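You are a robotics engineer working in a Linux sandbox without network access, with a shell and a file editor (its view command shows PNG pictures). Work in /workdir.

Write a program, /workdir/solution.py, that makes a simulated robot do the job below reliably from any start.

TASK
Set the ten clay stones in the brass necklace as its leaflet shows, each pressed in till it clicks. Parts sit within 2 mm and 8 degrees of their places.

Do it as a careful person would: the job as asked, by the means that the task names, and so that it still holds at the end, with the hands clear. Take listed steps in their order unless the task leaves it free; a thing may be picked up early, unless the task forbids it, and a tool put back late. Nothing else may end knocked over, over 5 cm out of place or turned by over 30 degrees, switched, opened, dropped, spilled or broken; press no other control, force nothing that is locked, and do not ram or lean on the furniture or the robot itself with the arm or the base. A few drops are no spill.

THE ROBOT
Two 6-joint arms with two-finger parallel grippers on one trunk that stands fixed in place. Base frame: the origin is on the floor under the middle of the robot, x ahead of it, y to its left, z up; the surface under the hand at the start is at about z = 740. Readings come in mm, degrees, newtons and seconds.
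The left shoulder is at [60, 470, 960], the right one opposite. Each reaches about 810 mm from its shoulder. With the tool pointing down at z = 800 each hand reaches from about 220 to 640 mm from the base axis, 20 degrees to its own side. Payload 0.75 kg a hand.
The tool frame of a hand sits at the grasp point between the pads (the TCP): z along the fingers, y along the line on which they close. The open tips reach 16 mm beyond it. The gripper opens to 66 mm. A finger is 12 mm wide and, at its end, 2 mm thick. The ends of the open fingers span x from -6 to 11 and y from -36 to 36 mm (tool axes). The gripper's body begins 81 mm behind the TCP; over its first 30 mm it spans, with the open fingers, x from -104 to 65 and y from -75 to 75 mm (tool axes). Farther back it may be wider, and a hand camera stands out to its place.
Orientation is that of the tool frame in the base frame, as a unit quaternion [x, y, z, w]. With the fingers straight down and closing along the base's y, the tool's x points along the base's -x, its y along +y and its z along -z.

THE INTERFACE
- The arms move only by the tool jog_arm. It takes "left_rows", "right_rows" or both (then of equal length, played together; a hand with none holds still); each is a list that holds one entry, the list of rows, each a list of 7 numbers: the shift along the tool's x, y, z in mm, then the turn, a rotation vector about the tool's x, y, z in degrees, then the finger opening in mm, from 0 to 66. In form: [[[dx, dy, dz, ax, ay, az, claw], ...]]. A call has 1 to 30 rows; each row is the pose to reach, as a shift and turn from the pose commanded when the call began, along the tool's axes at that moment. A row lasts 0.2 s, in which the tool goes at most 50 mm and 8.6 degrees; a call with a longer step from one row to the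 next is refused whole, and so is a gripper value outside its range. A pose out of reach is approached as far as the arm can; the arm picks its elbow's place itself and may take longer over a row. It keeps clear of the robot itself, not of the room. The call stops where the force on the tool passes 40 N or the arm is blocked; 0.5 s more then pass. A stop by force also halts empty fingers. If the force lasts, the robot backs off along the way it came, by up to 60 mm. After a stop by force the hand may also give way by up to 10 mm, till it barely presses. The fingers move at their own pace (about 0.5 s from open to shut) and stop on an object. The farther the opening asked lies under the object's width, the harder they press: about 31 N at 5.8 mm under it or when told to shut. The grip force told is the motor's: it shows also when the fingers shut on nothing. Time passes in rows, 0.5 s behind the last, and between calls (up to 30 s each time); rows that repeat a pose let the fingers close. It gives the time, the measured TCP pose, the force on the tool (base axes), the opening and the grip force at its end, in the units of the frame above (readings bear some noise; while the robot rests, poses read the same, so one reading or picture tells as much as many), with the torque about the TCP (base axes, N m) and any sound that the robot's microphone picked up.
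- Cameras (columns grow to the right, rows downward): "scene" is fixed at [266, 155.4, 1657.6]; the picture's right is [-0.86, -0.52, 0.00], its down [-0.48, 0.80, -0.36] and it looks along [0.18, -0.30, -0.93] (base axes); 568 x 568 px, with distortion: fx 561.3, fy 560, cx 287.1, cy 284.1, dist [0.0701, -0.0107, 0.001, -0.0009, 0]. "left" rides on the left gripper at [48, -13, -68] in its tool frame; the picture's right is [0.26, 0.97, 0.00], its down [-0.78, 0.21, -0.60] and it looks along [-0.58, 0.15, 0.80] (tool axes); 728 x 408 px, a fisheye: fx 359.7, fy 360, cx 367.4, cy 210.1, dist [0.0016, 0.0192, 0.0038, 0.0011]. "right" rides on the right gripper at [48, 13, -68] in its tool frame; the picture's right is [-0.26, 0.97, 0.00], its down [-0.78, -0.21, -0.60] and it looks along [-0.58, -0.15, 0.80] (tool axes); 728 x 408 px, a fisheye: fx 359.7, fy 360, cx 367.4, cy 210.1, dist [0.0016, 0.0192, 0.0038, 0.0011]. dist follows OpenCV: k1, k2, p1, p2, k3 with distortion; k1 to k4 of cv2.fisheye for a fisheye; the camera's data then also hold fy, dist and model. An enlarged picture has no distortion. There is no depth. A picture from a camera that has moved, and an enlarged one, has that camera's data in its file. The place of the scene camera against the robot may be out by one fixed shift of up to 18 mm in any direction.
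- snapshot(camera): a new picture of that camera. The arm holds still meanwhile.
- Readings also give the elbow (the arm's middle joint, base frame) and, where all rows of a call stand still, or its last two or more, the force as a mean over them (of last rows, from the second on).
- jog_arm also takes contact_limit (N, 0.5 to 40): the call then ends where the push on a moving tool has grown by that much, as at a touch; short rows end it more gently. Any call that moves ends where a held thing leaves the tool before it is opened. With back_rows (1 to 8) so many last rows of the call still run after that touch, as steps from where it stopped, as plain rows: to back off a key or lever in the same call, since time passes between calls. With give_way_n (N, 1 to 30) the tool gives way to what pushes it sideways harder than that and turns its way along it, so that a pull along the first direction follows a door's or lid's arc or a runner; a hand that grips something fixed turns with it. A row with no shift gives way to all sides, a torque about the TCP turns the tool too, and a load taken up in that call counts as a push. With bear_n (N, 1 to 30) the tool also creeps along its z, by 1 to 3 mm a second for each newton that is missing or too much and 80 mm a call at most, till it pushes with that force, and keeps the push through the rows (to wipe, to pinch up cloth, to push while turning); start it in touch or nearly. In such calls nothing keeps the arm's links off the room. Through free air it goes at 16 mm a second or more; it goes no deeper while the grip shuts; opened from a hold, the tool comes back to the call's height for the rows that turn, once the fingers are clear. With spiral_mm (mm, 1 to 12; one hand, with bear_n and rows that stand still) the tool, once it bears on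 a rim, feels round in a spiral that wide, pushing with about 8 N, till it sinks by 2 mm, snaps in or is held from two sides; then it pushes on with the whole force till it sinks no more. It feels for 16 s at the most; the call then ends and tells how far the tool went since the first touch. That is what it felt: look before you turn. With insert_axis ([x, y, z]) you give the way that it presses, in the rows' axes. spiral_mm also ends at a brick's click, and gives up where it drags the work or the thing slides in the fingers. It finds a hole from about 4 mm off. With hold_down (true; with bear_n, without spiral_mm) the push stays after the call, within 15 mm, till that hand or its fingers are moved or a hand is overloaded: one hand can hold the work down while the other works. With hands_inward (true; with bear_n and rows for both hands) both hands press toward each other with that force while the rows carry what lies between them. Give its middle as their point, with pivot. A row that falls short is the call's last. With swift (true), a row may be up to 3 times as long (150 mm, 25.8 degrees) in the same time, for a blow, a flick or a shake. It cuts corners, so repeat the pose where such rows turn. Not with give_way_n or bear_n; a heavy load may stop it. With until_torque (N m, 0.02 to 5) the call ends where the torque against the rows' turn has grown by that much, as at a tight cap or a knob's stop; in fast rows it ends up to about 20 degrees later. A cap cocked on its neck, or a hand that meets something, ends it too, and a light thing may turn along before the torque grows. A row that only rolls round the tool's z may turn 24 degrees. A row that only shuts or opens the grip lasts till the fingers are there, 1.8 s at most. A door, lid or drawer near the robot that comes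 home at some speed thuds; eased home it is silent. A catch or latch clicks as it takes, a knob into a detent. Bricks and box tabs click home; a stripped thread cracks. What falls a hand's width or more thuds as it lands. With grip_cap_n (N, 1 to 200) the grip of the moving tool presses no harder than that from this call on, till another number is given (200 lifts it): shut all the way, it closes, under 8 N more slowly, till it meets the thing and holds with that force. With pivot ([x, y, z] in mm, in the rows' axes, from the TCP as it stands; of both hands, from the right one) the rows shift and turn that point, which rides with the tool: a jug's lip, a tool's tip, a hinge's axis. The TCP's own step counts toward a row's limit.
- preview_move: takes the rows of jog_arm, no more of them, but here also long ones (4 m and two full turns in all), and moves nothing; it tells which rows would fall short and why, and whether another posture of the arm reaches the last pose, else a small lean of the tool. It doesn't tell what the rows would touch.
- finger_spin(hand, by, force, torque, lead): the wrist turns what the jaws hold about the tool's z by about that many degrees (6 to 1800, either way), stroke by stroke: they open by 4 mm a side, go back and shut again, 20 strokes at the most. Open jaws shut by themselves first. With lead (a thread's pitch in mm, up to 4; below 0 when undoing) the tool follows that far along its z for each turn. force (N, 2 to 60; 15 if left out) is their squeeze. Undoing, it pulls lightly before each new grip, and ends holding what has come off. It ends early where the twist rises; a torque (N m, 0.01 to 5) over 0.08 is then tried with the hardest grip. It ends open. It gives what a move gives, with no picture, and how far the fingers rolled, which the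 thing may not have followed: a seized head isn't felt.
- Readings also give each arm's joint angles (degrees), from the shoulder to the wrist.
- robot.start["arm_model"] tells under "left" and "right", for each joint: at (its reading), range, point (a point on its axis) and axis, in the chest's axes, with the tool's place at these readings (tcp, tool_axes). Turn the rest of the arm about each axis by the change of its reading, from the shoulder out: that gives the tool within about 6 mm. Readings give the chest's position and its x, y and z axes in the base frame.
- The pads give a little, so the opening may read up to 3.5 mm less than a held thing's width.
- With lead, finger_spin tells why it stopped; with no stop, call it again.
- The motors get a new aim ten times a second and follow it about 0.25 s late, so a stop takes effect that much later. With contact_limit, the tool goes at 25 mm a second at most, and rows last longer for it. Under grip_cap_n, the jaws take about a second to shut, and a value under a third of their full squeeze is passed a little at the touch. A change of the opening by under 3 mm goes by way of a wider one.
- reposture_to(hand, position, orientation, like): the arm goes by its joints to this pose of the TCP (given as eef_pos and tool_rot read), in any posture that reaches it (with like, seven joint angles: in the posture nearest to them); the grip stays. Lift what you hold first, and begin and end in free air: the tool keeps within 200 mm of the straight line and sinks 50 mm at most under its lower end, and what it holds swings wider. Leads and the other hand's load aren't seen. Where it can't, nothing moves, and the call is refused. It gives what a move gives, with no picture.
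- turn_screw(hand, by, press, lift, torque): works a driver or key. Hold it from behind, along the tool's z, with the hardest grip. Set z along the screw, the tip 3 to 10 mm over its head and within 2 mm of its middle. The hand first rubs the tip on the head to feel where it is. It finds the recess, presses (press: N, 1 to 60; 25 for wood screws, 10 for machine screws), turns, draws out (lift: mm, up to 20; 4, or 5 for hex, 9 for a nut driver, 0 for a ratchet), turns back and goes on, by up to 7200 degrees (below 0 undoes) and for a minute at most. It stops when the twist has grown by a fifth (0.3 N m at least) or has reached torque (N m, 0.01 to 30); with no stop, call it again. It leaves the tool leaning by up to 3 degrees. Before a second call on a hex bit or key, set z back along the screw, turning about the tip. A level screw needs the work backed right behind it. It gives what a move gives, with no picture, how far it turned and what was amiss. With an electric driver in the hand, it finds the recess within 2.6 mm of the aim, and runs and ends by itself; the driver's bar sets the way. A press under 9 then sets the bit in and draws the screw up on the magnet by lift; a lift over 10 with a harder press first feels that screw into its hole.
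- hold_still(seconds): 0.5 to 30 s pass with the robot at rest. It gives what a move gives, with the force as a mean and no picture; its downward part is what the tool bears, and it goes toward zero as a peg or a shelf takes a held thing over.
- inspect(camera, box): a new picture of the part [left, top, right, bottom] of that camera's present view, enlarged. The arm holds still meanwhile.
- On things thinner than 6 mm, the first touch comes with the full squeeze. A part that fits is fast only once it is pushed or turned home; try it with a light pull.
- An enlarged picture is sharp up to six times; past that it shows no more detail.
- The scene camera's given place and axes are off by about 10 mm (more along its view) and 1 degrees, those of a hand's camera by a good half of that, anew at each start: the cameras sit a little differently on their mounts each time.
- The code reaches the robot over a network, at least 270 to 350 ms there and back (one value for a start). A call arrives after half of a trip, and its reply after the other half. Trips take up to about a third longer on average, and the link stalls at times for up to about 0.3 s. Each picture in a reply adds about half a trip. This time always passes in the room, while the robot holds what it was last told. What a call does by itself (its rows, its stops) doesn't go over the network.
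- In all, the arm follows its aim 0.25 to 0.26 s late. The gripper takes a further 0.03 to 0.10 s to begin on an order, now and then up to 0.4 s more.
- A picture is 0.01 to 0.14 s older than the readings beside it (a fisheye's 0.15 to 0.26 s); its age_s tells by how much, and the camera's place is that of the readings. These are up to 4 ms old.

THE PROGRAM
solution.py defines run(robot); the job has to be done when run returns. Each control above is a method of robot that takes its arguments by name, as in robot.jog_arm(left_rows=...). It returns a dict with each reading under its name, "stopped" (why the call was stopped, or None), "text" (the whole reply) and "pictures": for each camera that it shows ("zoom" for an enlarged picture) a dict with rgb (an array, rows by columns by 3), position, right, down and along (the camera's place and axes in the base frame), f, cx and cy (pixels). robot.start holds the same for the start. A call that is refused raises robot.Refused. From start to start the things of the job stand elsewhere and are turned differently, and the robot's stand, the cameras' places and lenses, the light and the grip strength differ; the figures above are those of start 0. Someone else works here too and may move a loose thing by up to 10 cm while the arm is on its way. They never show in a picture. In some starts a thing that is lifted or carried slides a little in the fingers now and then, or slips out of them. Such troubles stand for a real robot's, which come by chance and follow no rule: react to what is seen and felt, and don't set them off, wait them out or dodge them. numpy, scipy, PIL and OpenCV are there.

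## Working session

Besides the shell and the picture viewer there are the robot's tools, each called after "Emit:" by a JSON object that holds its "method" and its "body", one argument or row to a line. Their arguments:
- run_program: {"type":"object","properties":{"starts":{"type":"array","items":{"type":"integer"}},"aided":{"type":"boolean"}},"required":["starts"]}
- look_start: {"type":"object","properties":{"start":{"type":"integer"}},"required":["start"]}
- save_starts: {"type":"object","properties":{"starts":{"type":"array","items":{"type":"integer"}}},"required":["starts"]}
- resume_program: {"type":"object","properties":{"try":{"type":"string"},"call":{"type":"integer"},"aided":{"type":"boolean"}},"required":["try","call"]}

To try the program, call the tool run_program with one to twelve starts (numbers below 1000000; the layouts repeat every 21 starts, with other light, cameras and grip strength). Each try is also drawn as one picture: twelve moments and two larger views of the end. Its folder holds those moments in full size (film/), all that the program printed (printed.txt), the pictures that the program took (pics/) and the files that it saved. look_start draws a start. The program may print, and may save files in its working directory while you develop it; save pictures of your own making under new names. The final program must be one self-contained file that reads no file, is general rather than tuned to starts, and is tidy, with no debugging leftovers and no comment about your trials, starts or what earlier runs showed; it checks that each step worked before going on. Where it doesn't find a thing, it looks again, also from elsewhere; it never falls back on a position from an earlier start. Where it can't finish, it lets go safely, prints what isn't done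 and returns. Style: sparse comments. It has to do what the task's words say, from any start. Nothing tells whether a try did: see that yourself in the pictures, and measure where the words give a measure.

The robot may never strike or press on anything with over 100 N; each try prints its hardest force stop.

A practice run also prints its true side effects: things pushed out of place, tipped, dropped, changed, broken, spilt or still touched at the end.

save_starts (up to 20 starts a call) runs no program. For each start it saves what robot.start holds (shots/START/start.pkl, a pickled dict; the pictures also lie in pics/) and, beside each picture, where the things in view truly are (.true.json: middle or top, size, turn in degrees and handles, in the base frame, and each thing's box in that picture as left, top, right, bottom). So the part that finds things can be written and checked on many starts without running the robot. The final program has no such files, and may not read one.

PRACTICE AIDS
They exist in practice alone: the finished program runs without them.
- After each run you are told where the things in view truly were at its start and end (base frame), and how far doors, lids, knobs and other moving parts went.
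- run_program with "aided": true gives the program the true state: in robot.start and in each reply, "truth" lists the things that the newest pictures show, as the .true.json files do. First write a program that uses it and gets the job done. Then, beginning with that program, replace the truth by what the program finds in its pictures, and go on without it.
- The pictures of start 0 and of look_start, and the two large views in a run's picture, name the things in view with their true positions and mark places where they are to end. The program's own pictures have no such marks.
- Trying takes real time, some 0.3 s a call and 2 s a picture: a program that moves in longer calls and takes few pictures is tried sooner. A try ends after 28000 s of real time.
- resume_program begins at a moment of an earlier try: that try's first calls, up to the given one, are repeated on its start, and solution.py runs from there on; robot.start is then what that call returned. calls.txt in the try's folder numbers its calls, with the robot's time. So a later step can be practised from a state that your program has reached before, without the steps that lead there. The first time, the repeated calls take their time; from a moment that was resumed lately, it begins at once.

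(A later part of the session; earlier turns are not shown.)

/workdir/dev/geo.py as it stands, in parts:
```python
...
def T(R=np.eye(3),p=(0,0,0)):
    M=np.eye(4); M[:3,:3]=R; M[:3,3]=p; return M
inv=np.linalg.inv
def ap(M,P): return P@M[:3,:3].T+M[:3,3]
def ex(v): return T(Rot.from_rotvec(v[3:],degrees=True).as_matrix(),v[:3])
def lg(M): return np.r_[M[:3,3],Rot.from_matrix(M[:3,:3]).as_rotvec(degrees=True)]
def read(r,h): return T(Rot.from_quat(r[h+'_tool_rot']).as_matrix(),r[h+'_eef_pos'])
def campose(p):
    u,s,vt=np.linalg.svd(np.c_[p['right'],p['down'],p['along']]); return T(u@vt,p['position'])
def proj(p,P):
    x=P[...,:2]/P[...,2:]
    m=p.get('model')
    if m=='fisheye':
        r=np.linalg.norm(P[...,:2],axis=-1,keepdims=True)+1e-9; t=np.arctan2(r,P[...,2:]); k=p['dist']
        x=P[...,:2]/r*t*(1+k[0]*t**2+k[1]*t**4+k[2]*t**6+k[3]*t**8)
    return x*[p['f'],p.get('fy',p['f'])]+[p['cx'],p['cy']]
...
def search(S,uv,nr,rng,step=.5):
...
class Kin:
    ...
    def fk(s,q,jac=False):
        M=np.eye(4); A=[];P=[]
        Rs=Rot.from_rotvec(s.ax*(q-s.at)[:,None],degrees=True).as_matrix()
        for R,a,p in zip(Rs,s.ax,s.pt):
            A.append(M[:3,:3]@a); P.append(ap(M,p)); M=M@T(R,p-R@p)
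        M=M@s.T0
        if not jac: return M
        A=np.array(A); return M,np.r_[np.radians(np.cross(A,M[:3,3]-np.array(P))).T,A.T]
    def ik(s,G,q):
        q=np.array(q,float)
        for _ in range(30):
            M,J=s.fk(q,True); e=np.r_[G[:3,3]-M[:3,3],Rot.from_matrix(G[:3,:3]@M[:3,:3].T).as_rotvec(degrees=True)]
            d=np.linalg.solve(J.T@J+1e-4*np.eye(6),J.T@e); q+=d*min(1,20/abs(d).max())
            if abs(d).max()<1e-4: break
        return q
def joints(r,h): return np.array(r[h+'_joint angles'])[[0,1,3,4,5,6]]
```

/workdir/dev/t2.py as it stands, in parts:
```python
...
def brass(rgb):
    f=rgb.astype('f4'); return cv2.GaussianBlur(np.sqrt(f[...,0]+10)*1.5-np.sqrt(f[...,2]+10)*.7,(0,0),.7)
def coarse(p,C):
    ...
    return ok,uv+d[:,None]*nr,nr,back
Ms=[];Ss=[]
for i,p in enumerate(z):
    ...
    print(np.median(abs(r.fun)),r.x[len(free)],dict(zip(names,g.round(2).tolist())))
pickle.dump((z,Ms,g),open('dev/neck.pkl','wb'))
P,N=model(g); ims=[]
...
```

Emit:
{"method": "run_program", "body": {
  "starts": [4,9,16],
  "aided": true
}}

```text
start 4: the program ran to its end; ended at 154 s after 116 calls; force stops 0; side effects: none; picture: runs/008_start4/film.png
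truly, at the start (base frame, mm): large daisy stone middle [483.0, -299.0, 745.0], turned -4.0 degrees; small daisy stone middle [536.0, 183.0, 745.0], turned 90.0 degrees; small daisy stone middle [457.0, -213.0, 745.0], turned -56.0 degrees; square pink stone middle [377.0, 122.0, 745.0], turned 161.0 degrees; square pink stone middle [373.0, -249.0, 745.0], turned 128.0 degrees; oval teal stone middle [428.0, 123.0, 745.0], turned 104.0 degrees; oval teal stone middle [341.0, -194.0, 745.0], turned 179.0 degrees; round yellow stone middle [488.0, 227.0, 745.0], turned -136.0 degrees; round yellow stone middle [535.0, -202.0, 745.0], turned -65.0 degrees; purple teardrop stone middle [614.0, 170.0, 745.0], turned -54.0 degrees; brass necklace middle [494.0, -40.0, 753.0], turned -90.0 degrees; setting pad middle [495.0, -40.0, 745.0], turned -90.0 degrees; brass piston middle [435.0, 305.0, 748.0], turned -90.0 degrees; die disc middle [525.0, 300.0, 757.0], turned -90.0 degrees; die rest middle [525.0, 300.0, 747.0], turned -90.0 degrees; extruder nozzle middle [465.0, 360.0, 749.0], turned -90.0 degrees
truly, at the end (base frame, mm): large daisy stone middle [483.0, -299.0, 745.0], turned -4.0 degrees; small daisy stone middle [536.0, 183.0, 745.0], turned 90.0 degrees; small daisy stone middle [457.0, -213.0, 745.0], turned -56.0 degrees; square pink stone middle [377.0, 122.0, 745.0], turned 161.0 degrees; square pink stone middle [373.0, -249.0, 745.0], turned 128.0 degrees; oval teal stone middle [428.0, 123.0, 745.0], turned 104.0 degrees; oval teal stone middle [341.0, -194.0, 745.0], turned 179.0 degrees; round yellow stone middle [488.0, 227.0, 745.0], turned -136.0 degrees; round yellow stone middle [535.0, -202.0, 745.0], turned -65.0 degrees; purple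 teardrop stone middle [614.0, 170.0, 745.0], turned -54.0 degrees; brass piston middle [435.0, 305.0, 748.0], turned -90.0 degrees; extruder nozzle middle [465.0, 360.0, 749.0], turned -90.0 degrees; die disc middle [525.0, 300.0, 757.0], turned -90.0 degrees; die rest middle [525.0, 300.0, 747.0], turned -90.0 degrees; extruder barrel middle [595.0, 355.0, 783.0], turned -90.0 degrees; extruder stand middle [525.0, 485.0, 765.0], turned -90.0 degrees

start 9: the program ran to its end; ended at 160 s after 116 calls; force stops 0; side effects: none; picture: runs/008_start9/film.png
truly, at the start (base frame, mm): large daisy stone middle [453.0, -193.0, 745.0], turned -169.0 degrees; small daisy stone middle [401.0, 194.0, 745.0], turned 42.0 degrees; small daisy stone middle [309.0, -255.0, 745.0], turned 50.0 degrees; square pink stone middle [317.0, 117.0, 745.0], turned 91.0 degrees; square pink stone middle [612.0, -282.0, 745.0], turned -176.0 degrees; oval teal stone middle [478.0, 225.0, 745.0], turned -63.0 degrees; oval teal stone middle [543.0, -188.0, 745.0], turned 12.0 degrees; round yellow stone middle [512.0, 182.0, 745.0], turned -15.0 degrees; round yellow stone middle [503.0, -253.0, 745.0], turned -165.0 degrees; purple teardrop stone middle [460.0, 154.0, 745.0], turned 65.0 degrees; brass necklace middle [444.0, -40.0, 753.0], turned -90.0 degrees; setting pad middle [445.0, -40.0, 745.0], turned -90.0 degrees; brass piston middle [385.0, 305.0, 748.0], turned -90.0 degrees; necklace leaflet middle [732.0, 0.0, 873.0], turned -85.0 degrees; die disc middle [475.0, 300.0, 757.0], turned -90.0 degrees; die rest middle [475.0, 300.0, 747.0], turned -90.0 degrees
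truly, at the end (base frame, mm): large daisy stone middle [453.0, -193.0, 745.0], turned -169.0 degrees; small daisy stone middle [401.0, 194.0, 745.0], turned 42.0 degrees; small daisy stone middle [309.0, -255.0, 745.0], turned 50.0 degrees; square pink stone middle [317.0, 117.0, 745.0], turned 91.0 degrees; square pink stone middle [612.0, -282.0, 745.0], turned -176.0 degrees; oval teal stone middle [478.0, 225.0, 745.0], turned -63.0 degrees; oval teal stone middle [543.0, -188.0, 745.0], turned 12.0 degrees; round yellow stone middle [512.0, 182.0, 745.0], turned -15.0 degrees; round yellow stone middle [503.0, -253.0, 745.0], turned -165.0 degrees; purple teardrop stone middle [460.0, 154.0, 745.0], turned 65.0 degrees; brass piston middle [385.0, 305.0, 748.0], turned -90.0 degrees; extruder nozzle middle [415.0, 360.0, 749.0], turned -90.0 degrees; die disc middle [475.0, 300.0, 757.0], turned -90.0 degrees; die rest middle [475.0, 300.0, 747.0], turned -90.0 degrees; extruder barrel middle [545.0, 355.0, 783.0], turned -90.0 degrees; extruder stand middle [475.0, 485.0, 765.0], turned -90.0 degrees

start 16: the program ran to its end; ended at 161 s after 116 calls; force stops 0; side effects: none; picture: runs/008_start16/film.png
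truly, at the start (base frame, mm): large daisy stone middle [429.0, -350.0, 745.0], turned -111.0 degrees; small daisy stone middle [359.0, 158.0, 745.0], turned -112.0 degrees; small daisy stone middle [320.0, -295.0, 745.0], turned -64.0 degrees; square pink stone middle [274.0, 249.0, 745.0], turned 109.0 degrees; square pink stone middle [514.0, -213.0, 745.0], turned 18.0 degrees; oval teal stone middle [523.0, 164.0, 745.0], turned -90.0 degrees; oval teal stone middle [243.0, -61.0, 745.0], turned 143.0 degrees; round yellow stone middle [408.0, 140.0, 745.0], turned -132.0 degrees; round yellow stone middle [512.0, -296.0, 745.0], turned 51.0 degrees; purple teardrop stone middle [245.0, 141.0, 745.0], turned -162.0 degrees; brass necklace middle [394.0, -40.0, 753.0], turned -90.0 degrees; setting pad middle [395.0, -40.0, 745.0], turned -90.0 degrees; brass piston middle [335.0, 305.0, 748.0], turned -90.0 degrees; necklace leaflet middle [685.0, -46.0, 873.0], turned -90.0 degrees; die disc middle [425.0, 300.0, 757.0], turned -90.0 degrees; die rest middle [425.0, 300.0, 747.0], turned -90.0 degrees
truly, at the end (base frame, mm): large daisy stone middle [429.0, -350.0, 745.0], turned -111.0 degrees; small daisy stone middle [359.0, 158.0, 745.0], turned -112.0 degrees; small daisy stone middle [320.0, -295.0, 745.0], turned -64.0 degrees; square pink stone middle [274.0, 249.0, 745.0], turned 109.0 degrees; square pink stone middle [514.0, -213.0, 745.0], turned 18.0 degrees; oval teal stone middle [523.0, 164.0, 745.0], turned -90.0 degrees; oval teal stone middle [243.0, -61.0, 745.0], turned 143.0 degrees; round yellow stone middle [408.0, 140.0, 745.0], turned -132.0 degrees; round yellow stone middle [512.0, -296.0, 745.0], turned 51.0 degrees;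 purple teardrop stone middle [245.0, 141.0, 745.0], turned -162.0 degrees; brass piston middle [335.0, 305.0, 748.0], turned -90.0 degrees; extruder nozzle middle [365.0, 360.0, 749.0], turned -90.0 degrees; die disc middle [425.0, 300.0, 757.0], turned -90.0 degrees; die rest middle [425.0, 300.0, 747.0], turned -90.0 degrees; extruder barrel middle [495.0, 355.0, 783.0], turned -90.0 degrees; extruder stand middle [425.0, 485.0, 765.0], turned -90.0 degrees
```

```bash
cd /workdir; cat > dev/t5.py <<'EOF'
import sys; sys.path.insert(0,'dev')
from geo import *
np.set_printoptions(suppress=True,linewidth=200,precision=2)
sets=[]
for run in ('005_start1','008_start4','008_start9','008_start16'):
    L=pickle.load(open(f'runs/{run}/log.pkl','rb')); last=L[0][2]; D={}
    for n,k,r in L:
        if n=='jog_arm': last=r
        if n=='inspect' and k['camera']!='scene' and k['box'] in([170,10,560,400],[200,60,560,260]):
            h=k['camera']; p=r['pictures']['zoom']
            if last[h+'_gripper_width']>10: D.setdefault(h,[]).append((p,last[h+'_gripper_width'],inv(read(last,h))@campose(p)))
    for h,v in D.items(): sets.append((h,v)); print(run,h,[x[1] for x in v],lg(v[0][2]),lg(inv(v[0][2])@v[1][2]))
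def nominal(h):
    s=1 if h=='right' else -1
    u,_,vt=np.linalg.svd(np.array([[-.26*s,.97,0],[-.78,-.21*s,-.6],[-.58,-.15*s,.8]]).T); return T(u@vt,[48,13*s,-68])
def model(g,w):
    y0,t,a,b,c,d,xn,e=g
    V=np.array([[-6-a,y0+b,-14],[-6,y0,16],[xn,y0+e,16],[xn,y0+t,16],[xn+c,y0+t+d,-14]])
    P=[];D=[]
    for s in (1,-1):
        U=(V+[0,w/2,0])*[1,s,1]
        for i,n,hi in ((0,30,.97),(1,12,.9),(3,30,.9)):
            t_=np.linspace(.05,hi,n)[:,None]; P.append(U[i]+(U[i+1]-U[i])*t_); D.append(np.tile((U[i+1]-U[i])*s,(n,1)))
    return np.vstack(P),np.vstack(D)
def meas(p,S,M,P,D,rng):
    uv=proj(p,ap(M,P)); tg=proj(p,ap(M,P+.01*D))-uv; nr=np.c_[tg[:,1],-tg[:,0]]; nr/=np.linalg.norm(nr,axis=1,keepdims=True)
    h,w=S.shape; ok=(uv[:,0]>5)&(uv[:,1]>5)&(uv[:,0]<w-5)&(uv[:,1]<h-5)
    d,s=search(S,uv,nr,rng); ok&=s>.5
    return ok,uv+d[:,None]*nr,nr
g=np.array([0,1.5,8,0,8,10,6,0.])
dark=lambda p:-cv2.GaussianBlur(np.sqrt(p['rgb'][...,1].astype('f4')+10),(0,0),.7)
Ss=[[dark(x[0]) for x in v] for h,v in sets]
X=np.zeros((len(sets),10))
for rng in (60,50,40,30,20,12,8,5,3,3):
    Ds=[[meas(p,S,inv(ex(x[:6])@v[0][2]),*model(g,w+x[6+i]),rng) for i,((p,w,_),S) in enumerate(zip(v,SS))] for (h,v),SS,x in zip(sets,Ss,X)]
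    def f(z):
        gg=z[:8]; out=[(gg-[0,1.5,8,0,8,10,6,0.])*np.array([1,1,.1,.3,.1,.1,1,3])*rng/5]
        for (h,v),DD,x in zip(sets,Ds,z[8:].reshape(-1,10)):
            M=inv(ex(x[:6])@v[0][2]); out.append(x/np.array([3,3,3,.4,.4,.4,.2,.2,.2,.2])*rng/6)
            for i,((p,w,_),(ok,q,nr)) in enumerate(zip(v,DD)):
                out.append(((proj(p,ap(M,model(gg,w+x[6+i])[0][ok]))-q[ok])*nr[ok]).sum(1))
        return np.concatenate(out)
    r=least_squares(f,np.r_[g,X.ravel()],loss='soft_l1',f_scale=rng/8,max_nfev=8); g=r.x[:8]; X=r.x[8:].reshape(-1,10)
    print(rng,np.median(abs(r.fun)).round(2),g)
print(X)
ims=[]
for j,i in ((0,2),(1,0),(2,2),(3,1),(4,0),(5,2)):
    h,v=sets[j]; p,w,_=v[i]; im=p['rgb'][:,:,::-1].copy()
    for u in proj(p,ap(inv(ex(X[j,:6])@v[0][2]),model(g,w+X[j,6+i])[0])): cv2.circle(im,tuple(int(round(x)) for x in u),2,(0,0,255),-1)
    ims.append(cv2.resize(im,(500,500)))
cv2.imwrite('v/a.png',np.vstack([np.hstack(ims[:3]),np.hstack(ims[3:])]))
pickle.dump([(h,ex(x[:6])@v[0][2]) for (h,v),x in zip(sets,X)],open('dev/mounts.pkl','wb'))
EOF
time python3 dev/t5.py
```

```text
005_start1 right [66.0, 45.0, 29.9, 14.7] [ 47.95  12.25 -68.53 -25.82 -33.41 100.8 ] [0.03 0.03 0.03 0.   0.01 0.02]
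008_start4 left [65.9, 40.1, 20.0] [ 47.14 -13.39 -67.29 -31.25 -24.1   72.45] [ 0.03 -0.09  0.06  0.03 -0.11 -0.06]
008_start4 right [66.0, 40.0, 20.1] [ 47.36  12.51 -68.5  -25.58 -33.48 100.73] [-0.07 -0.3   0.03 -0.02  0.03  0.03]
008_start9 left [65.8, 39.9, 20.0] [ 47.63 -13.6  -66.79 -31.27 -24.04  72.35] [ 0.24  0.24 -0.08  0.06 -0.02  0.13]
008_start9 right [65.9, 40.1, 20.2] [ 47.64  12.86 -68.4  -25.73 -33.49 100.68] [ 0.01  0.33  0.13  0.11 -0.09  0.1 ]
008_start16 left [66.3, 40.1, 19.8] [ 46.66 -12.78 -66.9  -31.15 -23.98  72.55] [-0.06  0.17  0.01  0.07  0.02  0.01]
008_start16 right [66.3, 39.8, 19.8] [ 47.01  12.74 -67.5  -25.75 -33.37 100.88] [ 0.03  0.09 -0.06  0.06  0.02 -0.01]
60 1.72 [ 1.01  2.83  7.95  1.89  6.8  10.59  6.43 -1.64]
50 0.64 [-0.03  2.46 11.27  3.49  5.86 13.23  4.25 -0.57]
40 0.45 [-0.27  1.64 11.55  3.63  5.79 13.61  3.9   0.07]
30 0.33 [-0.2   1.72 11.41  3.49  5.84 13.47  3.92  0.1 ]
20 0.21 [-0.11  1.89 11.29  3.29  5.85 13.35  3.89  0.09]
12 0.14 [-0.09  1.94 11.1   3.12  5.89 13.21  3.84  0.09]
8 0.11 [-0.08  1.96 11.01  3.06  5.87 13.2   3.82  0.08]
5 0.09 [-0.07  1.95 10.96  3.01  5.83 13.19  3.82  0.08]
3 0.07 [-0.07  1.96 11.09  3.03  5.74 13.18  3.81  0.1 ]
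3 0.07 [-0.07  1.96 11.11  3.02  5.72 13.17  3.81  0.09]
[[ -5.16   2.78  -2.28  -0.46   0.86   0.02   0.03  -0.01   0.06   0.22]
 [ -7.21  -6.58  -0.48   0.45   0.24  -0.1   -0.1   -0.27  -0.25   0.  ]
 [ -2.44   2.39   2.48   0.24   0.42   0.34   0.29   0.14  -0.07  -0.  ]
 [ -7.37   2.33  -1.27  -0.12   0.15  -0.44  -0.    -0.09  -0.16  -0.  ]
 [  4.01  -4.82   2.32  -0.52   0.88  -0.21   0.7    0.26  -0.04   0.  ]
 [-10.54   4.84   0.14  -0.53  -0.15  -0.02  -0.56  -0.32   0.03   0.  ]
 [  1.76   1.53 -13.58  -0.24   0.31  -0.16  -0.09   0.3    0.21   0.  ]]
real	0m14.850s
user	0m18.858s
sys	0m0.335s
```

View /workdir/v/a.png

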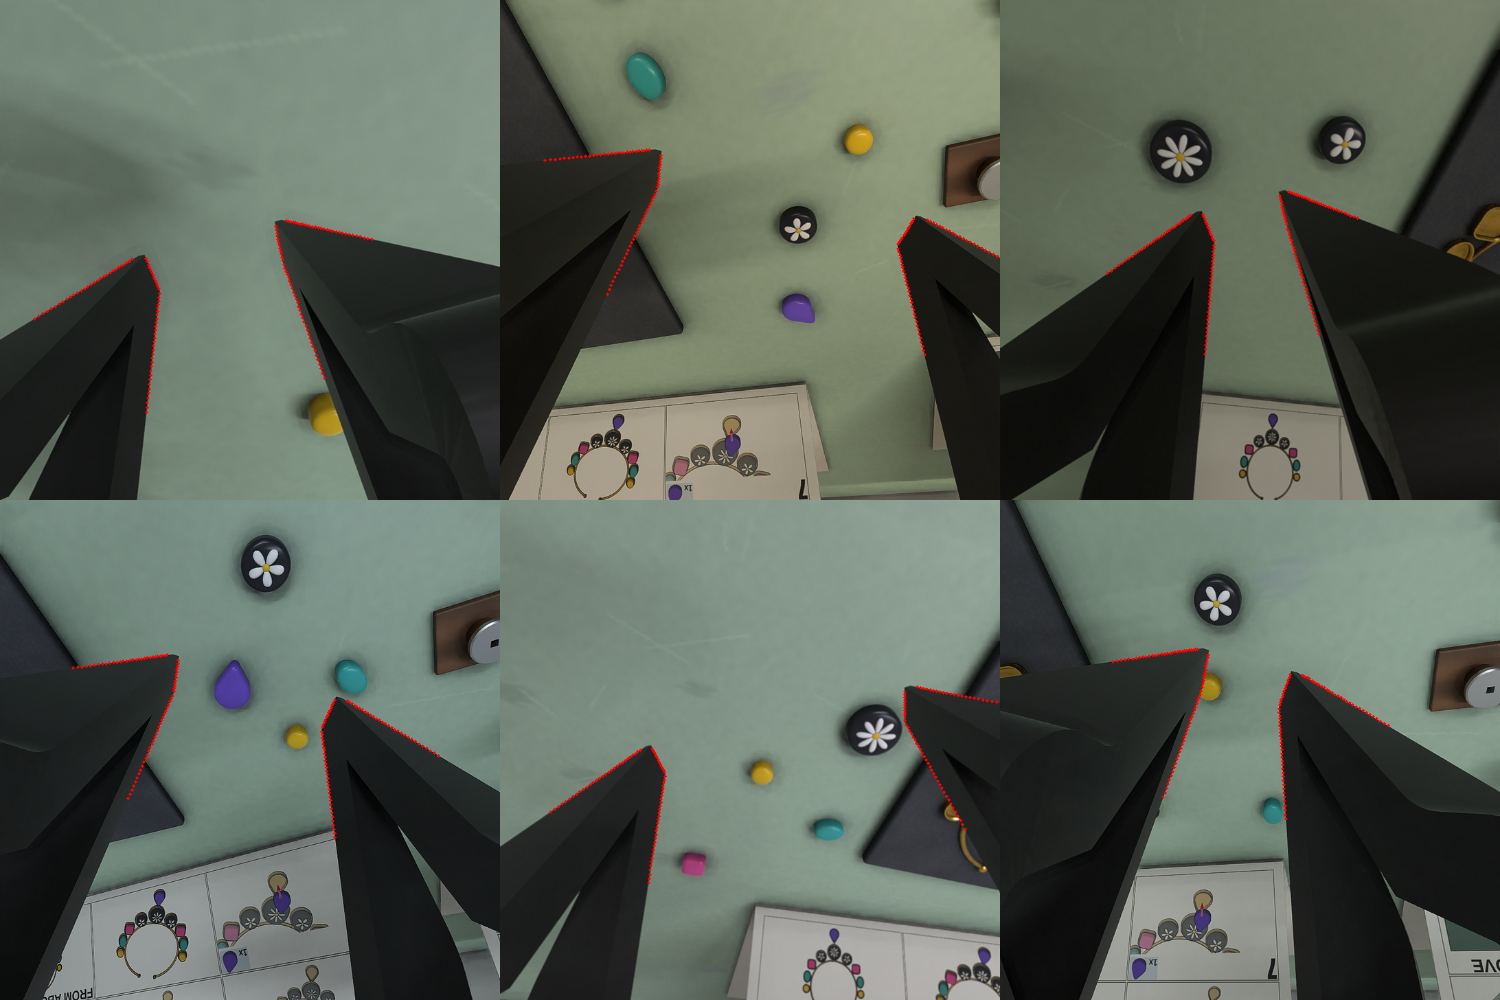

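```bash
cd /workdir; cat > dev/t6.py <<'EOF'
import sys; sys.path.insert(0,'dev')
from geo import *
np.set_printoptions(suppress=True,linewidth=200,precision=2)
src=open('dev/t2.py').read()
exec(src[src.index('names='):src.index('Ms=[];Ss')])
g0=pickle.load(open('dev/neck.pkl','rb'))[2]
mounts=pickle.load(open('dev/mounts.pkl','rb'))[1:]; out=[]; j=0
for run,nx in (('008_start4',495),('008_start9',445),('008_start16',395)):
    L=pickle.load(open(f'runs/{run}/log.pkl','rb'))
    for h in ('left','right'):
        mt=T(p=[3.6,0,0])@mounts[j][1]; j+=1; K=Kin(L[0][2],h); rows=[]; hist=[]
        for n,k,r in L:
            if n=='jog_arm': last=r; hist.append(joints(r,h))
            if n=='inspect' and k['camera']==h and k['box']==[160,0,568,408]:
                p=r['pictures']['zoom']; G=read(last,h); N0=T(p=[nx,-40,750])
                C=coarse(p,inv(N0)@G@mt); M=inv(C); S=brass(p['rgb']); P,N=model(g0)
                for rng in (25,18,12,8,6,4,3,2):
                    ok,q,nr,_=meas(p,S,M,P,N,rng)
                    r=least_squares(lambda v:np.r_[((proj(p,ap(M@ex(v),P[ok]))-q[ok])*nr[ok]).sum(1),v*rng/10],np.zeros(6),loss='cauchy',f_scale=rng/5); M=M@ex(r.x)
                Gt=N0@inv(M)@inv(mt); e=np.r_[Gt[:3,3]-G[:3,3],lg(Gt@inv(G))[3:]]; qr=K.ik(G,joints(last,h))
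                good=(abs(r.fun[:-6])<.5).sum()
                if run!='008_start9': print(run,h,good,ok.sum(),qr.round(),'dq',K.ik(Gt,qr)-qr,'e',e.round(1))
                rows.append((qr,Gt,good,ok.sum(),np.array(hist[-4:]),p,M))
        out.append((run,h,K,rows,mt))
pickle.dump(out,open('dev/kin.pkl','wb'))
EOF
time python3 dev/t6.py
```

```text
008_start4 left 476 495 [ 46.  54.  52.  16.  58. -47.] dq [-0.46 -0.94  1.89  1.73 -1.76 -1.59] e [ 0.8  0.7  1.8 -1.5 -0.  -0. ]
008_start4 left 540 562 [ 44.  49.  59.  17.  57. -50.] dq [-0.57 -0.83  1.61  2.   -1.51 -1.92] e [ 1.   1.   2.2 -1.7  0.  -0.1]
008_start4 left 323 333 [ 52.  54.  49.   8.  70. -46.] dq [-0.47 -1.04  1.87  1.56 -1.6  -1.62] e [-0.   0.3  1.9 -1.5  0.4 -0.5]
008_start4 left 327 331 [ 53.  50.  56.   9.  52. -22.] dq [-0.31 -1.09  1.87  1.59 -1.77 -1.38] e [-0.4  0.3  3.1 -1.5  0.  -0.2]
008_start4 left 408 413 [52. 54. 46. -2. 77. 46.] dq [-0.03 -1.29  2.18  0.61 -1.96 -0.47] e [-1.5 -1.   1.8 -1.2 -0.2 -0.4]
008_start4 left 538 552 [52. 44. 66. -4. 57. 17.] dq [-0.18 -1.03  1.77  0.87 -1.95 -0.63] e [-1.1 -0.2  1.7 -1.4 -0.2 -0.2]
008_start4 left 285 289 [58. 55. 46. -6. 55. 14.] dq [-0.12 -1.23  2.31  0.68 -2.27 -0.38] e [-0.9 -0.4  2.  -1.3 -0.1 -0.3]
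008_start4 left 370 385 [ 46.  44.  66.  17.  61. -65.] dq [-0.62 -0.66  1.15  1.9  -1.06 -1.76] e [ 1.1  0.6  2.3 -1.7  0.3 -0.1]
008_start4 left 187 199 [ 39.  51.  47.   0.  82. -23.] dq [-0.51 -1.6   2.77  1.22 -2.25 -1.09] e [-0.4  1.4  1.6 -1.6 -0.1 -0.4]
008_start4 left 534 544 [ 35.  24.  98.  18.  42. -47.] dq [-0.68 -0.64  1.11  2.13 -1.03 -2.23] e [ 0.5  2.2  1.7 -1.3 -0.3  0. ]
008_start4 left 543 551 [ 45.  32.  82.   6.  59. -41.] dq [-0.57 -0.81  1.21  1.57 -1.21 -1.6 ] e [-0.1  1.   2.  -1.5  0.1 -0.2]
008_start4 left 603 622 [ 30.  26.  93.  10.  57. -73.] dq [-0.88 -0.5   0.83  1.67 -0.79 -1.93] e [ 0.9  2.5  1.  -1.5 -0.1 -0.1]
008_start4 right 185 187 [ 48.  52.  49. -18.  77.  88.] dq [-1.36 -1.05  1.68  3.43 -1.06 -0.75] e [-0.8 -4.1 -1.4  2.4  2.4 -1.1]
008_start4 right 447 569 [ 45.  44.  64.  -2.  73. -48.] dq [-1.93 -0.81  1.1   4.62 -0.55 -1.98] e [ 0.2 -3.2  2.   3.4  2.9 -1.4]
008_start4 right 426 539 [ 33.  39.  74.  26.  59. -79.] dq [-1.98 -0.1   0.28  4.93  0.46 -2.52] e [ 5.3 -3.   5.8  3.8  1.9 -1.5]
008_start4 right 301 333 [ 43.  44.  71.  14.  59. -67.] dq [-1.95 -0.49  0.73  5.04 -0.08 -2.53] e [ 3.5 -2.6  4.8  3.4  2.5 -1.6]
008_start4 right 388 413 [49. 52. 48. -7. 72. 42.] dq [-1.42 -1.14  1.7   3.77 -1.05 -1.17] e [ 0.2 -3.2  1.7  2.6  2.4 -0.9]
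008_start4 right 288 326 [41. 49. 56. -1. 75. 12.] dq [-1.57 -1.07  1.66  3.87 -1.   -1.46] e [-0.2 -3.   2.3  3.1  2.  -1.2]
008_start4 right 362 473 [ 41.  54.  48.  -2.  80. -31.] dq [-1.84 -0.88  1.34  4.42 -0.77 -1.83] e [ 0.8 -3.1  2.   3.6  2.6 -0.9]
008_start4 right 426 459 [51. 50. 56. -6. 63. 25.] dq [-1.49 -1.18  1.75  3.97 -1.21 -1.33] e [ 1.  -3.8  2.3  2.7  2.4 -1.2]
008_start4 right 375 501 [ 35.  32.  82.  -4.  68. -50.] dq [-2.2  -0.41  0.4   4.65 -0.19 -2.34] e [ 0.7 -3.4  1.1  3.7  2.3 -1.8]
008_start4 right 306 445 [ 32.  38.  73.   0.  68. -49.] dq [-2.   -0.31  0.41  4.6  -0.26 -2.22] e [ 1.5 -2.8  1.4  3.8  2.  -1.5]
008_start4 right 61 87 [ 16.  29.  89.  18.  55. -70.] dq [ -0.86 -22.35  31.83   5.26 -22.63  -5.16] e [-76.4 -37.   27.3   2.1 -12.8  -5.5]
008_start4 right 348 485 [ 26.  37.  73.   3.  69. -70.] dq [-2.05  0.04 -0.06  4.71  0.16 -2.28] e [ 2.  -2.5  1.2  4.   1.8 -1.3]
008_start16 left 411 421 [ 54.  41.  76.  18.  47. -51.] dq [-0.6  -1.48  2.89  3.51 -3.97  2.19] e [ 2.  -1.   4.2 -3.3  1.4  5.5]
008_start16 left 232 237 [ 64.  57.  41.   3.  73. -20.] dq [-0.34 -2.58  4.87  2.55 -4.96  3.33] e [-3.  -3.7  3.1 -3.5  1.7  4.4]
008_start16 left 381 390 [ 66.  48.  62. -26.  65.  86.] dq [ 0.07 -1.17  2.29  1.5  -2.99  4.8 ] e [-6.1 -3.4 -2.  -4.1  0.9  3.7]
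008_start16 left 235 238 [52. 53. 49.  1. 79. 34.] dq [-0.26 -2.32  4.21  2.15 -4.44  3.62] e [-2.8 -3.8  1.8 -3.2  0.1  4.5]
008_start16 left 472 485 [64. 51. 48. -0. 76.  6.] dq [-0.26 -2.63  4.77  2.42 -5.09  3.58] e [-4.2 -3.7  2.4 -3.8  1.2  4.3]
008_start16 left 421 423 [ 59.  50.  51.   3.  79. -88.] dq [-0.71 -1.76  3.05  3.05 -3.55  3.03] e [-1.5 -3.5  2.5 -3.3  1.5  4.6]
008_start16 left 110 112 [ 58.  52.  54. -21.  63.  66.] dq [-0.1  -1.44  2.69  1.6  -3.12  4.45] e [-4.2 -3.2 -0.1 -4.   0.8  3.7]
008_start16 left 510 543 [ 51.  37.  82.  21.  46. -56.] dq [-0.66 -1.42  2.69  3.61 -3.64  1.96] e [ 2.4 -0.3  4.3 -3.1  1.3  5.5]
008_start16 left 525 543 [ 45.  15. 115.  13.  45. -68.] dq [-0.87 -1.47  2.17  3.42 -3.21  2.15] e [ 0.8 -0.6  2.9 -3.1  0.2  5.8]
008_start16 left 614 629 [ 49.  18. 110.   3.  48. -38.] dq [-0.62 -1.53  2.24  2.98 -3.4   2.83] e [-1.6 -1.8  2.3 -3.5  0.2  5.5]
008_start16 left 608 620 [ 43.  13. 116.  31.  39. -75.] dq [-0.91 -1.26  2.14  4.14 -3.    1.31] e [ 3.7  1.7  3.3 -2.7  0.8  6. ]
008_start16 left 79 127 [ 42.  19. 104.   4.  49. -24.] dq [ -7.28  10.82 -20.51   7.9   20.15 -13.96] e [48.9 -1.3 12.4 -0.7 11.3 -5.4]
008_start16 right 406 425 [ 42.  39.  79.  13.  56. -66.] dq [-0.98 -0.06  0.17  2.25 -0.05 -1.73] e [ 2.3 -1.5  1.1  1.5  1.  -0.4]
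008_start16 right 265 265 [ 60.  48.  59.   2.  71. -47.] dq [-0.8  -0.47  0.48  1.87 -0.27 -1.03] e [ 1.3 -1.   2.4  1.1  1.4 -0.3]
008_start16 right 207 207 [ 54.  42.  70. -11.  55.  35.] dq [-0.46 -0.51  0.78  0.97 -0.8  -0.25] e [ 0.8 -1.6  0.8  0.9  0.4 -0.4]
008_start16 right 327 346 [ 48.  43.  63.   3.  68. -32.] dq [-0.69 -0.71  1.05  1.56 -0.87 -0.98] e [ 0.8 -1.7  1.8  1.4  0.6 -0.2]
008_start16 right 238 244 [ 61.  41.  73.   3.  54. -17.] dq [-0.74 -0.56  0.85  2.   -0.82 -1.31] e [ 1.3 -1.2  1.7  1.3  1.  -0.3]
008_start16 right 458 465 [63. 50. 54. -7. 76. 93.] dq [-0.27 -0.19  0.01  0.85  0.06 -0.25] e [-0.2  0.1  1.5  0.5  0.7 -0.2]
008_start16 right 505 511 [56. 42. 67.  0. 74. 26.] dq [-0.46 -0.79  1.04  1.16 -0.82 -0.55] e [-0.3 -0.9  2.1  1.1  0.6 -0.3]
008_start16 right 423 469 [ 49.  37.  76.  -3.  72. -32.] dq [-0.89 -0.69  0.88  1.73 -0.77 -1.24] e [ 0.7 -2.1  1.4  1.5  0.9 -0.3]
008_start16 right 455 506 [ 36.  11. 117.  30.  45. -86.] dq [-1.33  0.1   0.15  2.62  0.49 -2.33] e [ 2.4 -1.6  1.2  1.6  0.9 -0.6]
008_start16 right 487 557 [ 20.  16. 110.  26.  54. -98.] dq [-1.18  0.36 -0.39  1.86  0.7  -1.57] e [ 3.3 -1.8  1.3  1.5  0.6 -0.5]
008_start16 right 468 515 [ 50.  19. 110.  -1.  51. -24.] dq [-1.01 -0.46  0.59  2.   -0.59 -1.68] e [ 0.4 -1.7  0.7  1.4  0.9 -0.6]
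008_start16 right 221 253 [ 31.   9. 119.  15.  39. -47.] dq [-1.21 -0.09  0.3   2.64 -0.14 -2.52] e [ 1.8 -2.2  0.6  1.4  0.4 -0.5]
real	0m14.136s
user	0m13.629s
sys	0m0.424s
```

```bash
cd /workdir; cat > dev/t7.py <<'EOF'
import sys; sys.path.insert(0,'dev')
from geo import *
np.set_printoptions(suppress=True,linewidth=200,precision=2)
D=pickle.load(open('dev/kin.pkl','rb'))
for run,h,K,rows,mt in D:
    rows=[r for r in rows if r[2]>100 and r[2]>.7*r[3]]; E=[];Js=[];Gs=[]
    for qr,Gt,*_ in rows:
        G,J=K.fk(qr,True); E.append(np.r_[Gt[:3,3]-G[:3,3],lg(Gt@inv(G))[3:]]); Js.append(J); Gs.append(G)
    E=np.array(E); print(run,h,len(rows),'sd',E.std(0))
    def fit(name,F,y,lam):
        F=np.array(F); A=F.reshape(-1,F.shape[-1]); x=np.linalg.solve(A.T@A+lam*np.eye(A.shape[1]),A.T@y.ravel())
        loo=[]
        for i in range(len(F)):
            B=np.delete(F,i,0).reshape(-1,F.shape[-1]); xi=np.linalg.solve(B.T@B+lam*np.eye(A.shape[1]),B.T@np.delete(y,i,0).ravel()); loo.append(y[i]-F[i]@xi)
        print('  ',name,'loo',np.sqrt((np.array(loo)**2).mean(0)),x)
    fit('rot joint',[J[3:] for J in Js],E[:,3:],.01)
    fit('rot j+w+t',[np.c_[J[3:],np.eye(3),G[:3,:3]] for J,G in zip(Js,Gs)],E[:,3:],.01)
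    fit('pos j+w+t',[np.c_[J[:3]/5,np.eye(3),G[:3,:3]] for J,G in zip(Js,Gs)],E[:,:3],.01)
    W=np.array([1,1,1,4,4,4])
    fit('all',[np.c_[J,np.eye(6),np.kron(np.eye(2),G[:3,:3])]*W[:,None] for J,G in zip(Js,Gs)],E*W,.02)
EOF
python3 dev/t7.py
```

```text
008_start4 left 12 sd [0.84 0.97 0.48 0.15 0.19 0.15]
   rot joint loo [0.14 0.3  0.13] [ 0.21 -0.61 -0.61  1.12  0.21 -0.34]
   rot j+w+t loo [0.07 0.06 0.1 ] [-0.08 -0.13 -0.13  0.72 -0.4  -0.33 -0.1   0.21  0.08  0.07 -0.56  0.33]
   pos j+w+t loo [0.25 0.34 0.48] [-0.8  -1.17  0.55  1.64 -5.44  0.   -2.62  1.77  1.57  1.78 -0.26  1.83]
   all loo [0.25 0.48 0.41 0.36 0.26 0.42] [-0.18 -0.29  0.01  0.53 -0.69 -0.38 -1.59  1.52  0.45  0.02  0.61  0.1   1.87 -0.46  1.6   0.06 -0.62  0.38]
008_start4 right 10 sd [1.76 0.46 1.87 0.5  0.32 0.27]
   rot joint loo [0.28 0.43 0.07] [-0.59 -0.65 -0.65  4.24  0.93 -0.59]
   rot j+w+t loo [0.14 0.12 0.05] [-0.52 -0.18 -0.18  3.47  0.39 -0.4   0.5   0.32 -0.52 -0.08 -0.54 -0.4 ]
   pos j+w+t loo [0.39 0.43 0.58] [-4.05 -3.04  1.46 15.42 -3.98  0.    0.41 -5.77  0.19  0.89 -0.47  2.34]
   all loo [0.39 0.58 0.62 0.65 0.43 0.21] [-0.94 -0.59 -0.18  3.4   0.3  -0.43  1.71 -4.6  -3.31  0.18  0.75 -0.18  1.09 -0.07  0.89 -0.08 -0.6  -0.43]
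008_start9 left 12 sd [1.98 2.46 1.04 0.38 0.53 0.27]
   rot joint loo [0.18 0.35 0.1 ] [ 0.68 -0.61 -0.61 -2.38 -1.12 -2.78]
   rot j+w+t loo [0.08 0.08 0.04] [ 0.31 -0.29 -0.29 -2.32 -1.51 -1.42  0.25 -0.13 -0.31  0.15 -0.56  1.42]
   pos j+w+t loo [0.41 0.51 0.54] [  4.26   0.28   0.12 -12.52 -10.94  -0.    -5.15  -1.8    2.07   1.96  -0.18   1.19]
   all loo [0.42 0.57 0.52 0.3  0.28 0.28] [ 0.84  0.04 -0.23 -2.52 -1.8  -1.41 -5.13 -1.86  0.02  0.03 -0.04  0.25  1.92 -0.27  0.45  0.13 -0.55  1.41]
008_start9 right 12 sd [1.53 1.37 1.23 0.76 0.87 0.56]
   rot joint loo [0.38 0.39 0.19] [-0.12 -0.37 -0.37 -0.55  2.93  0.37]
   rot j+w+t loo [0.24 0.28 0.12] [ 0.11  0.33  0.33 -0.83  2.25  0.4   0.5  -0.22  0.11  0.16 -0.45  0.4 ]
   pos j+w+t loo [0.45 0.52 0.5 ] [ 1.26  1.1  -0.92 -2.37 10.18  0.    8.53 -1.51  1.27  0.76  0.26  1.3 ]
   all loo [0.39 0.66 0.41 0.98 1.11 0.5 ] [ 0.31  0.42 -0.36 -0.76  2.41  0.42  8.82 -0.75  1.29  0.1   0.06 -0.04  0.78  0.09  0.35  0.15 -0.51  0.42]
008_start16 left 11 sd [3.   1.75 1.76 0.41 0.53 0.79]
   rot joint loo [0.28 0.31 0.14] [-1.04 -0.49 -0.49  2.6  -1.5   2.87]
   rot j+w+t loo [0.14 0.1  0.06] [-0.52 -0.12 -0.12  2.29 -2.04  1.47 -0.04  0.26  0.52 -0.04 -0.52 -1.47]
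   pos j+w+t loo [0.3  0.39 0.33] [ -2.75  -1.14   2.1   11.41 -12.68  -0.    -4.28   3.06   0.89   1.3   -0.25  -0.64]
   all loo [0.37 0.49 0.26 0.58 0.39 0.26] [-0.52 -0.26  0.39  2.34 -2.22  1.5  -3.29  2.59 -0.31 -0.17  0.11  0.44  1.27 -0.29 -1.54 -0.05 -0.53 -1.5 ]
008_start16 right 12 sd [1.03 0.58 0.54 0.31 0.27 0.13]
   rot joint loo [0.3  0.33 0.13] [ 0.65 -0.59 -0.59  1.51  0.79  0.47]
   rot j+w+t loo [0.1  0.12 0.06] [-0.15 -0.17 -0.17  0.95  0.19 -0.15  0.15  0.44 -0.15 -0.02 -0.59 -0.15]
   pos j+w+t loo [0.32 0.32 0.47] [-1.42 -1.9  -0.27  4.38 -0.85  0.    0.3  -1.88 -1.1   1.33  0.    1.07]
   all loo [0.33 0.47 0.37 0.44 0.43 0.25] [-0.29 -0.33 -0.19  0.91  0.17 -0.13  0.8  -1.5  -2.2   0.01  0.6   0.02  1.37  0.09  0.09 -0.01 -0.62 -0.13]
```

```bash
cd /workdir; df -h . | tail -1; cat > dev/t8.py <<'EOF'
import sys; sys.path.insert(0,'dev')
from geo import *
np.set_printoptions(suppress=True,linewidth=200,precision=2)
L=pickle.load(open('runs/007_start1/log.pkl','rb'))
K=Kin(L[0][2],'right'); X=[];Y=[]
for (n,k,r),(n2,tag,qc) in zip(L,L[1:]):
    if n2=='q':
        q=K.ik(read(r,'right'),joints(r,'right')); G,J=K.fk(q,True)
        tau=np.degrees(J[:3].T)/1000@r['right_wrist_force']+J[3:].T@r['right_wrist_torque']; X.append(qc-q); Y.append(tau)
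X=np.array(X);Y=np.array(Y)
for j in range(6):
    a=np.polyfit(X[:,j],Y[:,j],1); print(j,'Nm/deg',a,'corr',np.corrcoef(X[:,j],Y[:,j])[0,1].round(2),'range',Y[:,j].min().round(2),Y[:,j].max().round(2))
for run in ('008_start4','008_start9','008_start16'):
  L=pickle.load(open(f'runs/{run}/log.pkl','rb'))
  for h in('left','right'):
    K=Kin(L[0][2],h); X=[];Y=[]
    for (n,k,r),(n2,hh,Gc) in zip(L,L[1:]):
        if n2=='cmd' and hh==h:
            q=K.ik(read(r,h),joints(r,h)); G,J=K.fk(q,True); qc=K.ik(Gc,q)
            Y.append(np.degrees(J[:3].T)/1000@r[h+'_wrist_force']+J[3:].T@r[h+'_wrist_torque']); X.append(qc-q)
    X=np.array(X);Y=np.array(Y)
    print(run,h,'k',np.array([np.polyfit(X[:,j],Y[:,j],1)[0] for j in range(6)]),'c-q lo',np.percentile(X,15,0),'hi',np.percentile(X,85,0))
EOF
python3 dev/t8.py
```

```text
/dev/vda        252G  1.9G   80G   3% /
0 Nm/deg [-1.03 -0.02] corr -0.46 range -0.74 0.8
1 Nm/deg [-0.7  -0.29] corr -0.57 range -2.0 2.77
2 Nm/deg [-3.36  0.99] corr -0.58 range -3.33 3.62
3 Nm/deg [-0.38  0.15] corr -0.53 range -0.34 0.32
4 Nm/deg [0.61 0.32] corr 0.13 range -2.37 2.46
5 Nm/deg [-0.11 -0.01] corr -0.54 range -0.09 0.08
008_start4 left k [ 0.74 -0.85 -2.8  -0.02  1.18 -0.  ] c-q lo [-0.09 -1.42 -1.   -0.72 -0.45 -0.18] hi [ 0.25  1.04  0.38 -0.06  0.44  0.53]
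008_start4 right k [-0.03 -0.96 -2.81  0.2   1.37 -0.01] c-q lo [-0.27 -2.15 -0.85  0.17 -0.67 -0.41] hi [0.2  0.28 0.82 0.63 0.34 0.23]
008_start9 left k [ 0.11 -1.08 -3.62  0.02  1.81  0.03] c-q lo [-0.07 -1.32 -0.97 -0.71 -0.4  -0.38] hi [0.24 1.18 0.41 0.16 0.49 0.52]
008_start9 right k [-0.61 -1.07 -2.1  -0.03 -0.5   0.03] c-q lo [-0.19 -1.74 -0.42  0.22 -0.56 -0.54] hi [0.17 0.53 0.58 0.89 0.45 0.12]
008_start16 left k [ 0.01 -1.13 -2.24  0.07  0.73  0.01] c-q lo [-0.05 -1.18 -0.78 -0.92 -0.46 -0.12] hi [ 0.24  1.16  0.36 -0.07  0.45  0.8 ]
008_start16 right k [-0.37 -0.76 -3.28  0.13  1.63  0.  ] c-q lo [-0.18 -2.14 -0.7   0.02 -0.62 -0.58] hi [0.19 0.6  0.65 0.68 0.19 0.18]
```

```bash
cd /workdir; cat > dev/t9.py <<'EOF'
import sys; sys.path.insert(0,'dev')
from geo import *
np.set_printoptions(suppress=True,linewidth=200,precision=1)
def S(i): return pickle.load(open(f'shots/{i}/start.pkl','rb'))
def pj(p,P):
    K=np.array([[p['f'],0,p['cx']],[0,p['fy'],p['cy']],[0,0,1]]); Pc=ap(inv(campose(p)),P.reshape(-1,3))
    return cv2.projectPoints(Pc,np.zeros(3),np.zeros(3),K,p['dist'])[0].reshape(*P.shape[:-1],2).astype('f4')
def ray(p,u):
    K=np.array([[p['f'],0,p['cx']],[0,p['fy'],p['cy']],[0,0,1]]); x=cv2.undistortPoints(np.array([[u]],float),K,p['dist'])[0,0]; return campose(p)[:3,:3]@np.r_[x,1]
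A=[];b=[]
for i,u in ((1,(0,320)),(1,(500,527)),(3,(70,425)),(3,(450,280)),(17,(100,495)),(17,(500,280)),(7,(452,215)),(7,(500,400))):
    p=S(i)['pictures']['scene']; d=ray(p,u); o=p['position']; A.append([1,-d[0]/d[2]]); b.append(o[0]-o[2]*d[0]/d[2])
x=np.linalg.lstsq(np.array(A),np.array(b),rcond=None)[0]; print('trunk edge x,z',x,np.array(A)@x-b)
ims=[]
for i,h in ((7,'right'),(9,'left')):
    s=S(i); p=s['pictures']['scene']; G=read(s,h); xx,zz=np.meshgrid(np.arange(-200,150,.5),np.arange(-300,50,.5))
    uv=pj(p,ap(G,np.stack([xx,0*xx,zz],-1))); o=cv2.remap(p['rgb'],uv[...,0],uv[...,1],cv2.INTER_CUBIC)[:,:,::-1].copy(); o=(255*(o/255)**.6).astype('u1')
    for k in range(0,700,100): cv2.line(o,(k,0),(k,700),(0,0,255)); cv2.line(o,(0,k),(700,k),(0,0,255))
    ims.append(o)
cv2.imwrite('v/a.png',np.hstack(ims))
for i,us,c,yaw in ((1,[(264,46),(407,298)],(702,-56),-103),(9,[(106,184),(185,322)],(732,0),-85)):
    p=S(i)['pictures']['scene']; n=np.array([np.cos(np.radians(yaw+90)),np.sin(np.radians(yaw+90))])
    for u,z in zip(us,(1005,740)):
        d=ray(p,u); q=p['position']+d*(z-p['position'][2])/d[2]; print(i,z,q,(q[:2]-c)@n)
EOF
python3 dev/t9.py
```

```text
trunk edge x,z [184.8 834.4] [-10.    2.5  -8.8  -2.7  11.2  -1.4  16.1  -6.9]
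1 1005 [ 831.1  161.1 1005. ] 76.93667754467427
1 740 [ 582.2 -218.1  740. ] -80.2290248960085
9 1005 [ 685.4  -77.2 1005. ] -53.100502057179625
9 740 [ 626.8 -211.4  740. ] -123.24669305700216
```

View /workdir/v/a.png

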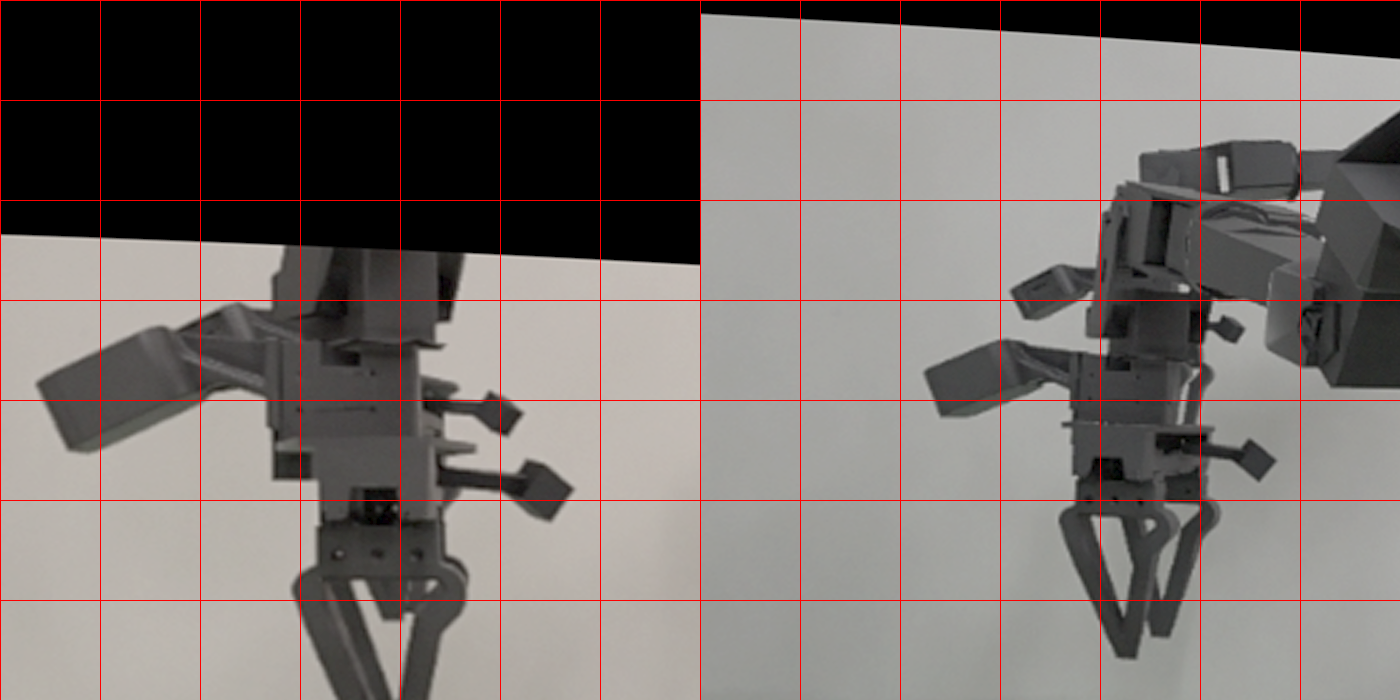

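```bash
cd /workdir; cat > dev/t10.py <<'EOF'
import json,numpy as np,cv2
np.set_printoptions(suppress=True,linewidth=200,precision=2)
D={}
for i in range(20):
    for c in ['scene','left','right']:
        im=cv2.imread(f'shots/{i}/pics/000_{c}.png')[:,:,::-1].astype(float); T=json.load(open(f'shots/{i}/pics/000_{c}.true.json'))['things']
        ring=[]
        for t in T:
            if 'stone' in t['name']:
                l,tp,r,b=t['box']; ring.append(im[max(tp-8,0):b+8,max(l-8,0):r+8].reshape(-1,3))
        if len(ring)<2: continue
        tab=np.median(np.vstack(ring),0); D.setdefault('table raw '+c[0],[]).append(tab)
        for t in T:
            l,tp,r,b=t['box']; u,v=(l+r)//2,(tp+b)//2
            if not(2<u<im.shape[1]-2 and 2<v<im.shape[0]-2): continue
            x=np.median(im[v-2:v+3,u-2:u+3].reshape(-1,3),0)
            if 'leaflet' in t['name']: x=np.median(im[max(v-15,0):v+15,max(u-15,0):u+15].reshape(-1,3),0)
            if x.max()>45: D.setdefault(t['name'],[]).append(x/tab*[.85,1,.87])
for k,v in D.items():
    v=np.array(v); s=v.sum(1); f=np.c_[v[:,0]/s,v[:,1]/s,v[:,2]/s,s/3]
    print(k.ljust(22),len(v),np.percentile(f,6,0),np.median(f,0),np.percentile(f,94,0))
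EOF
python3 dev/t10.py
```

```text
Traceback (most recent call last):
  File "/workdir/dev/t10.py", line 10, in <module>
    l,tp,r,b=t['box']; ring.append(im[max(tp-8,0):b+8,max(l-8,0):r+8].reshape(-1,3))
             ~^^^^^^^
KeyError: 'box'
```

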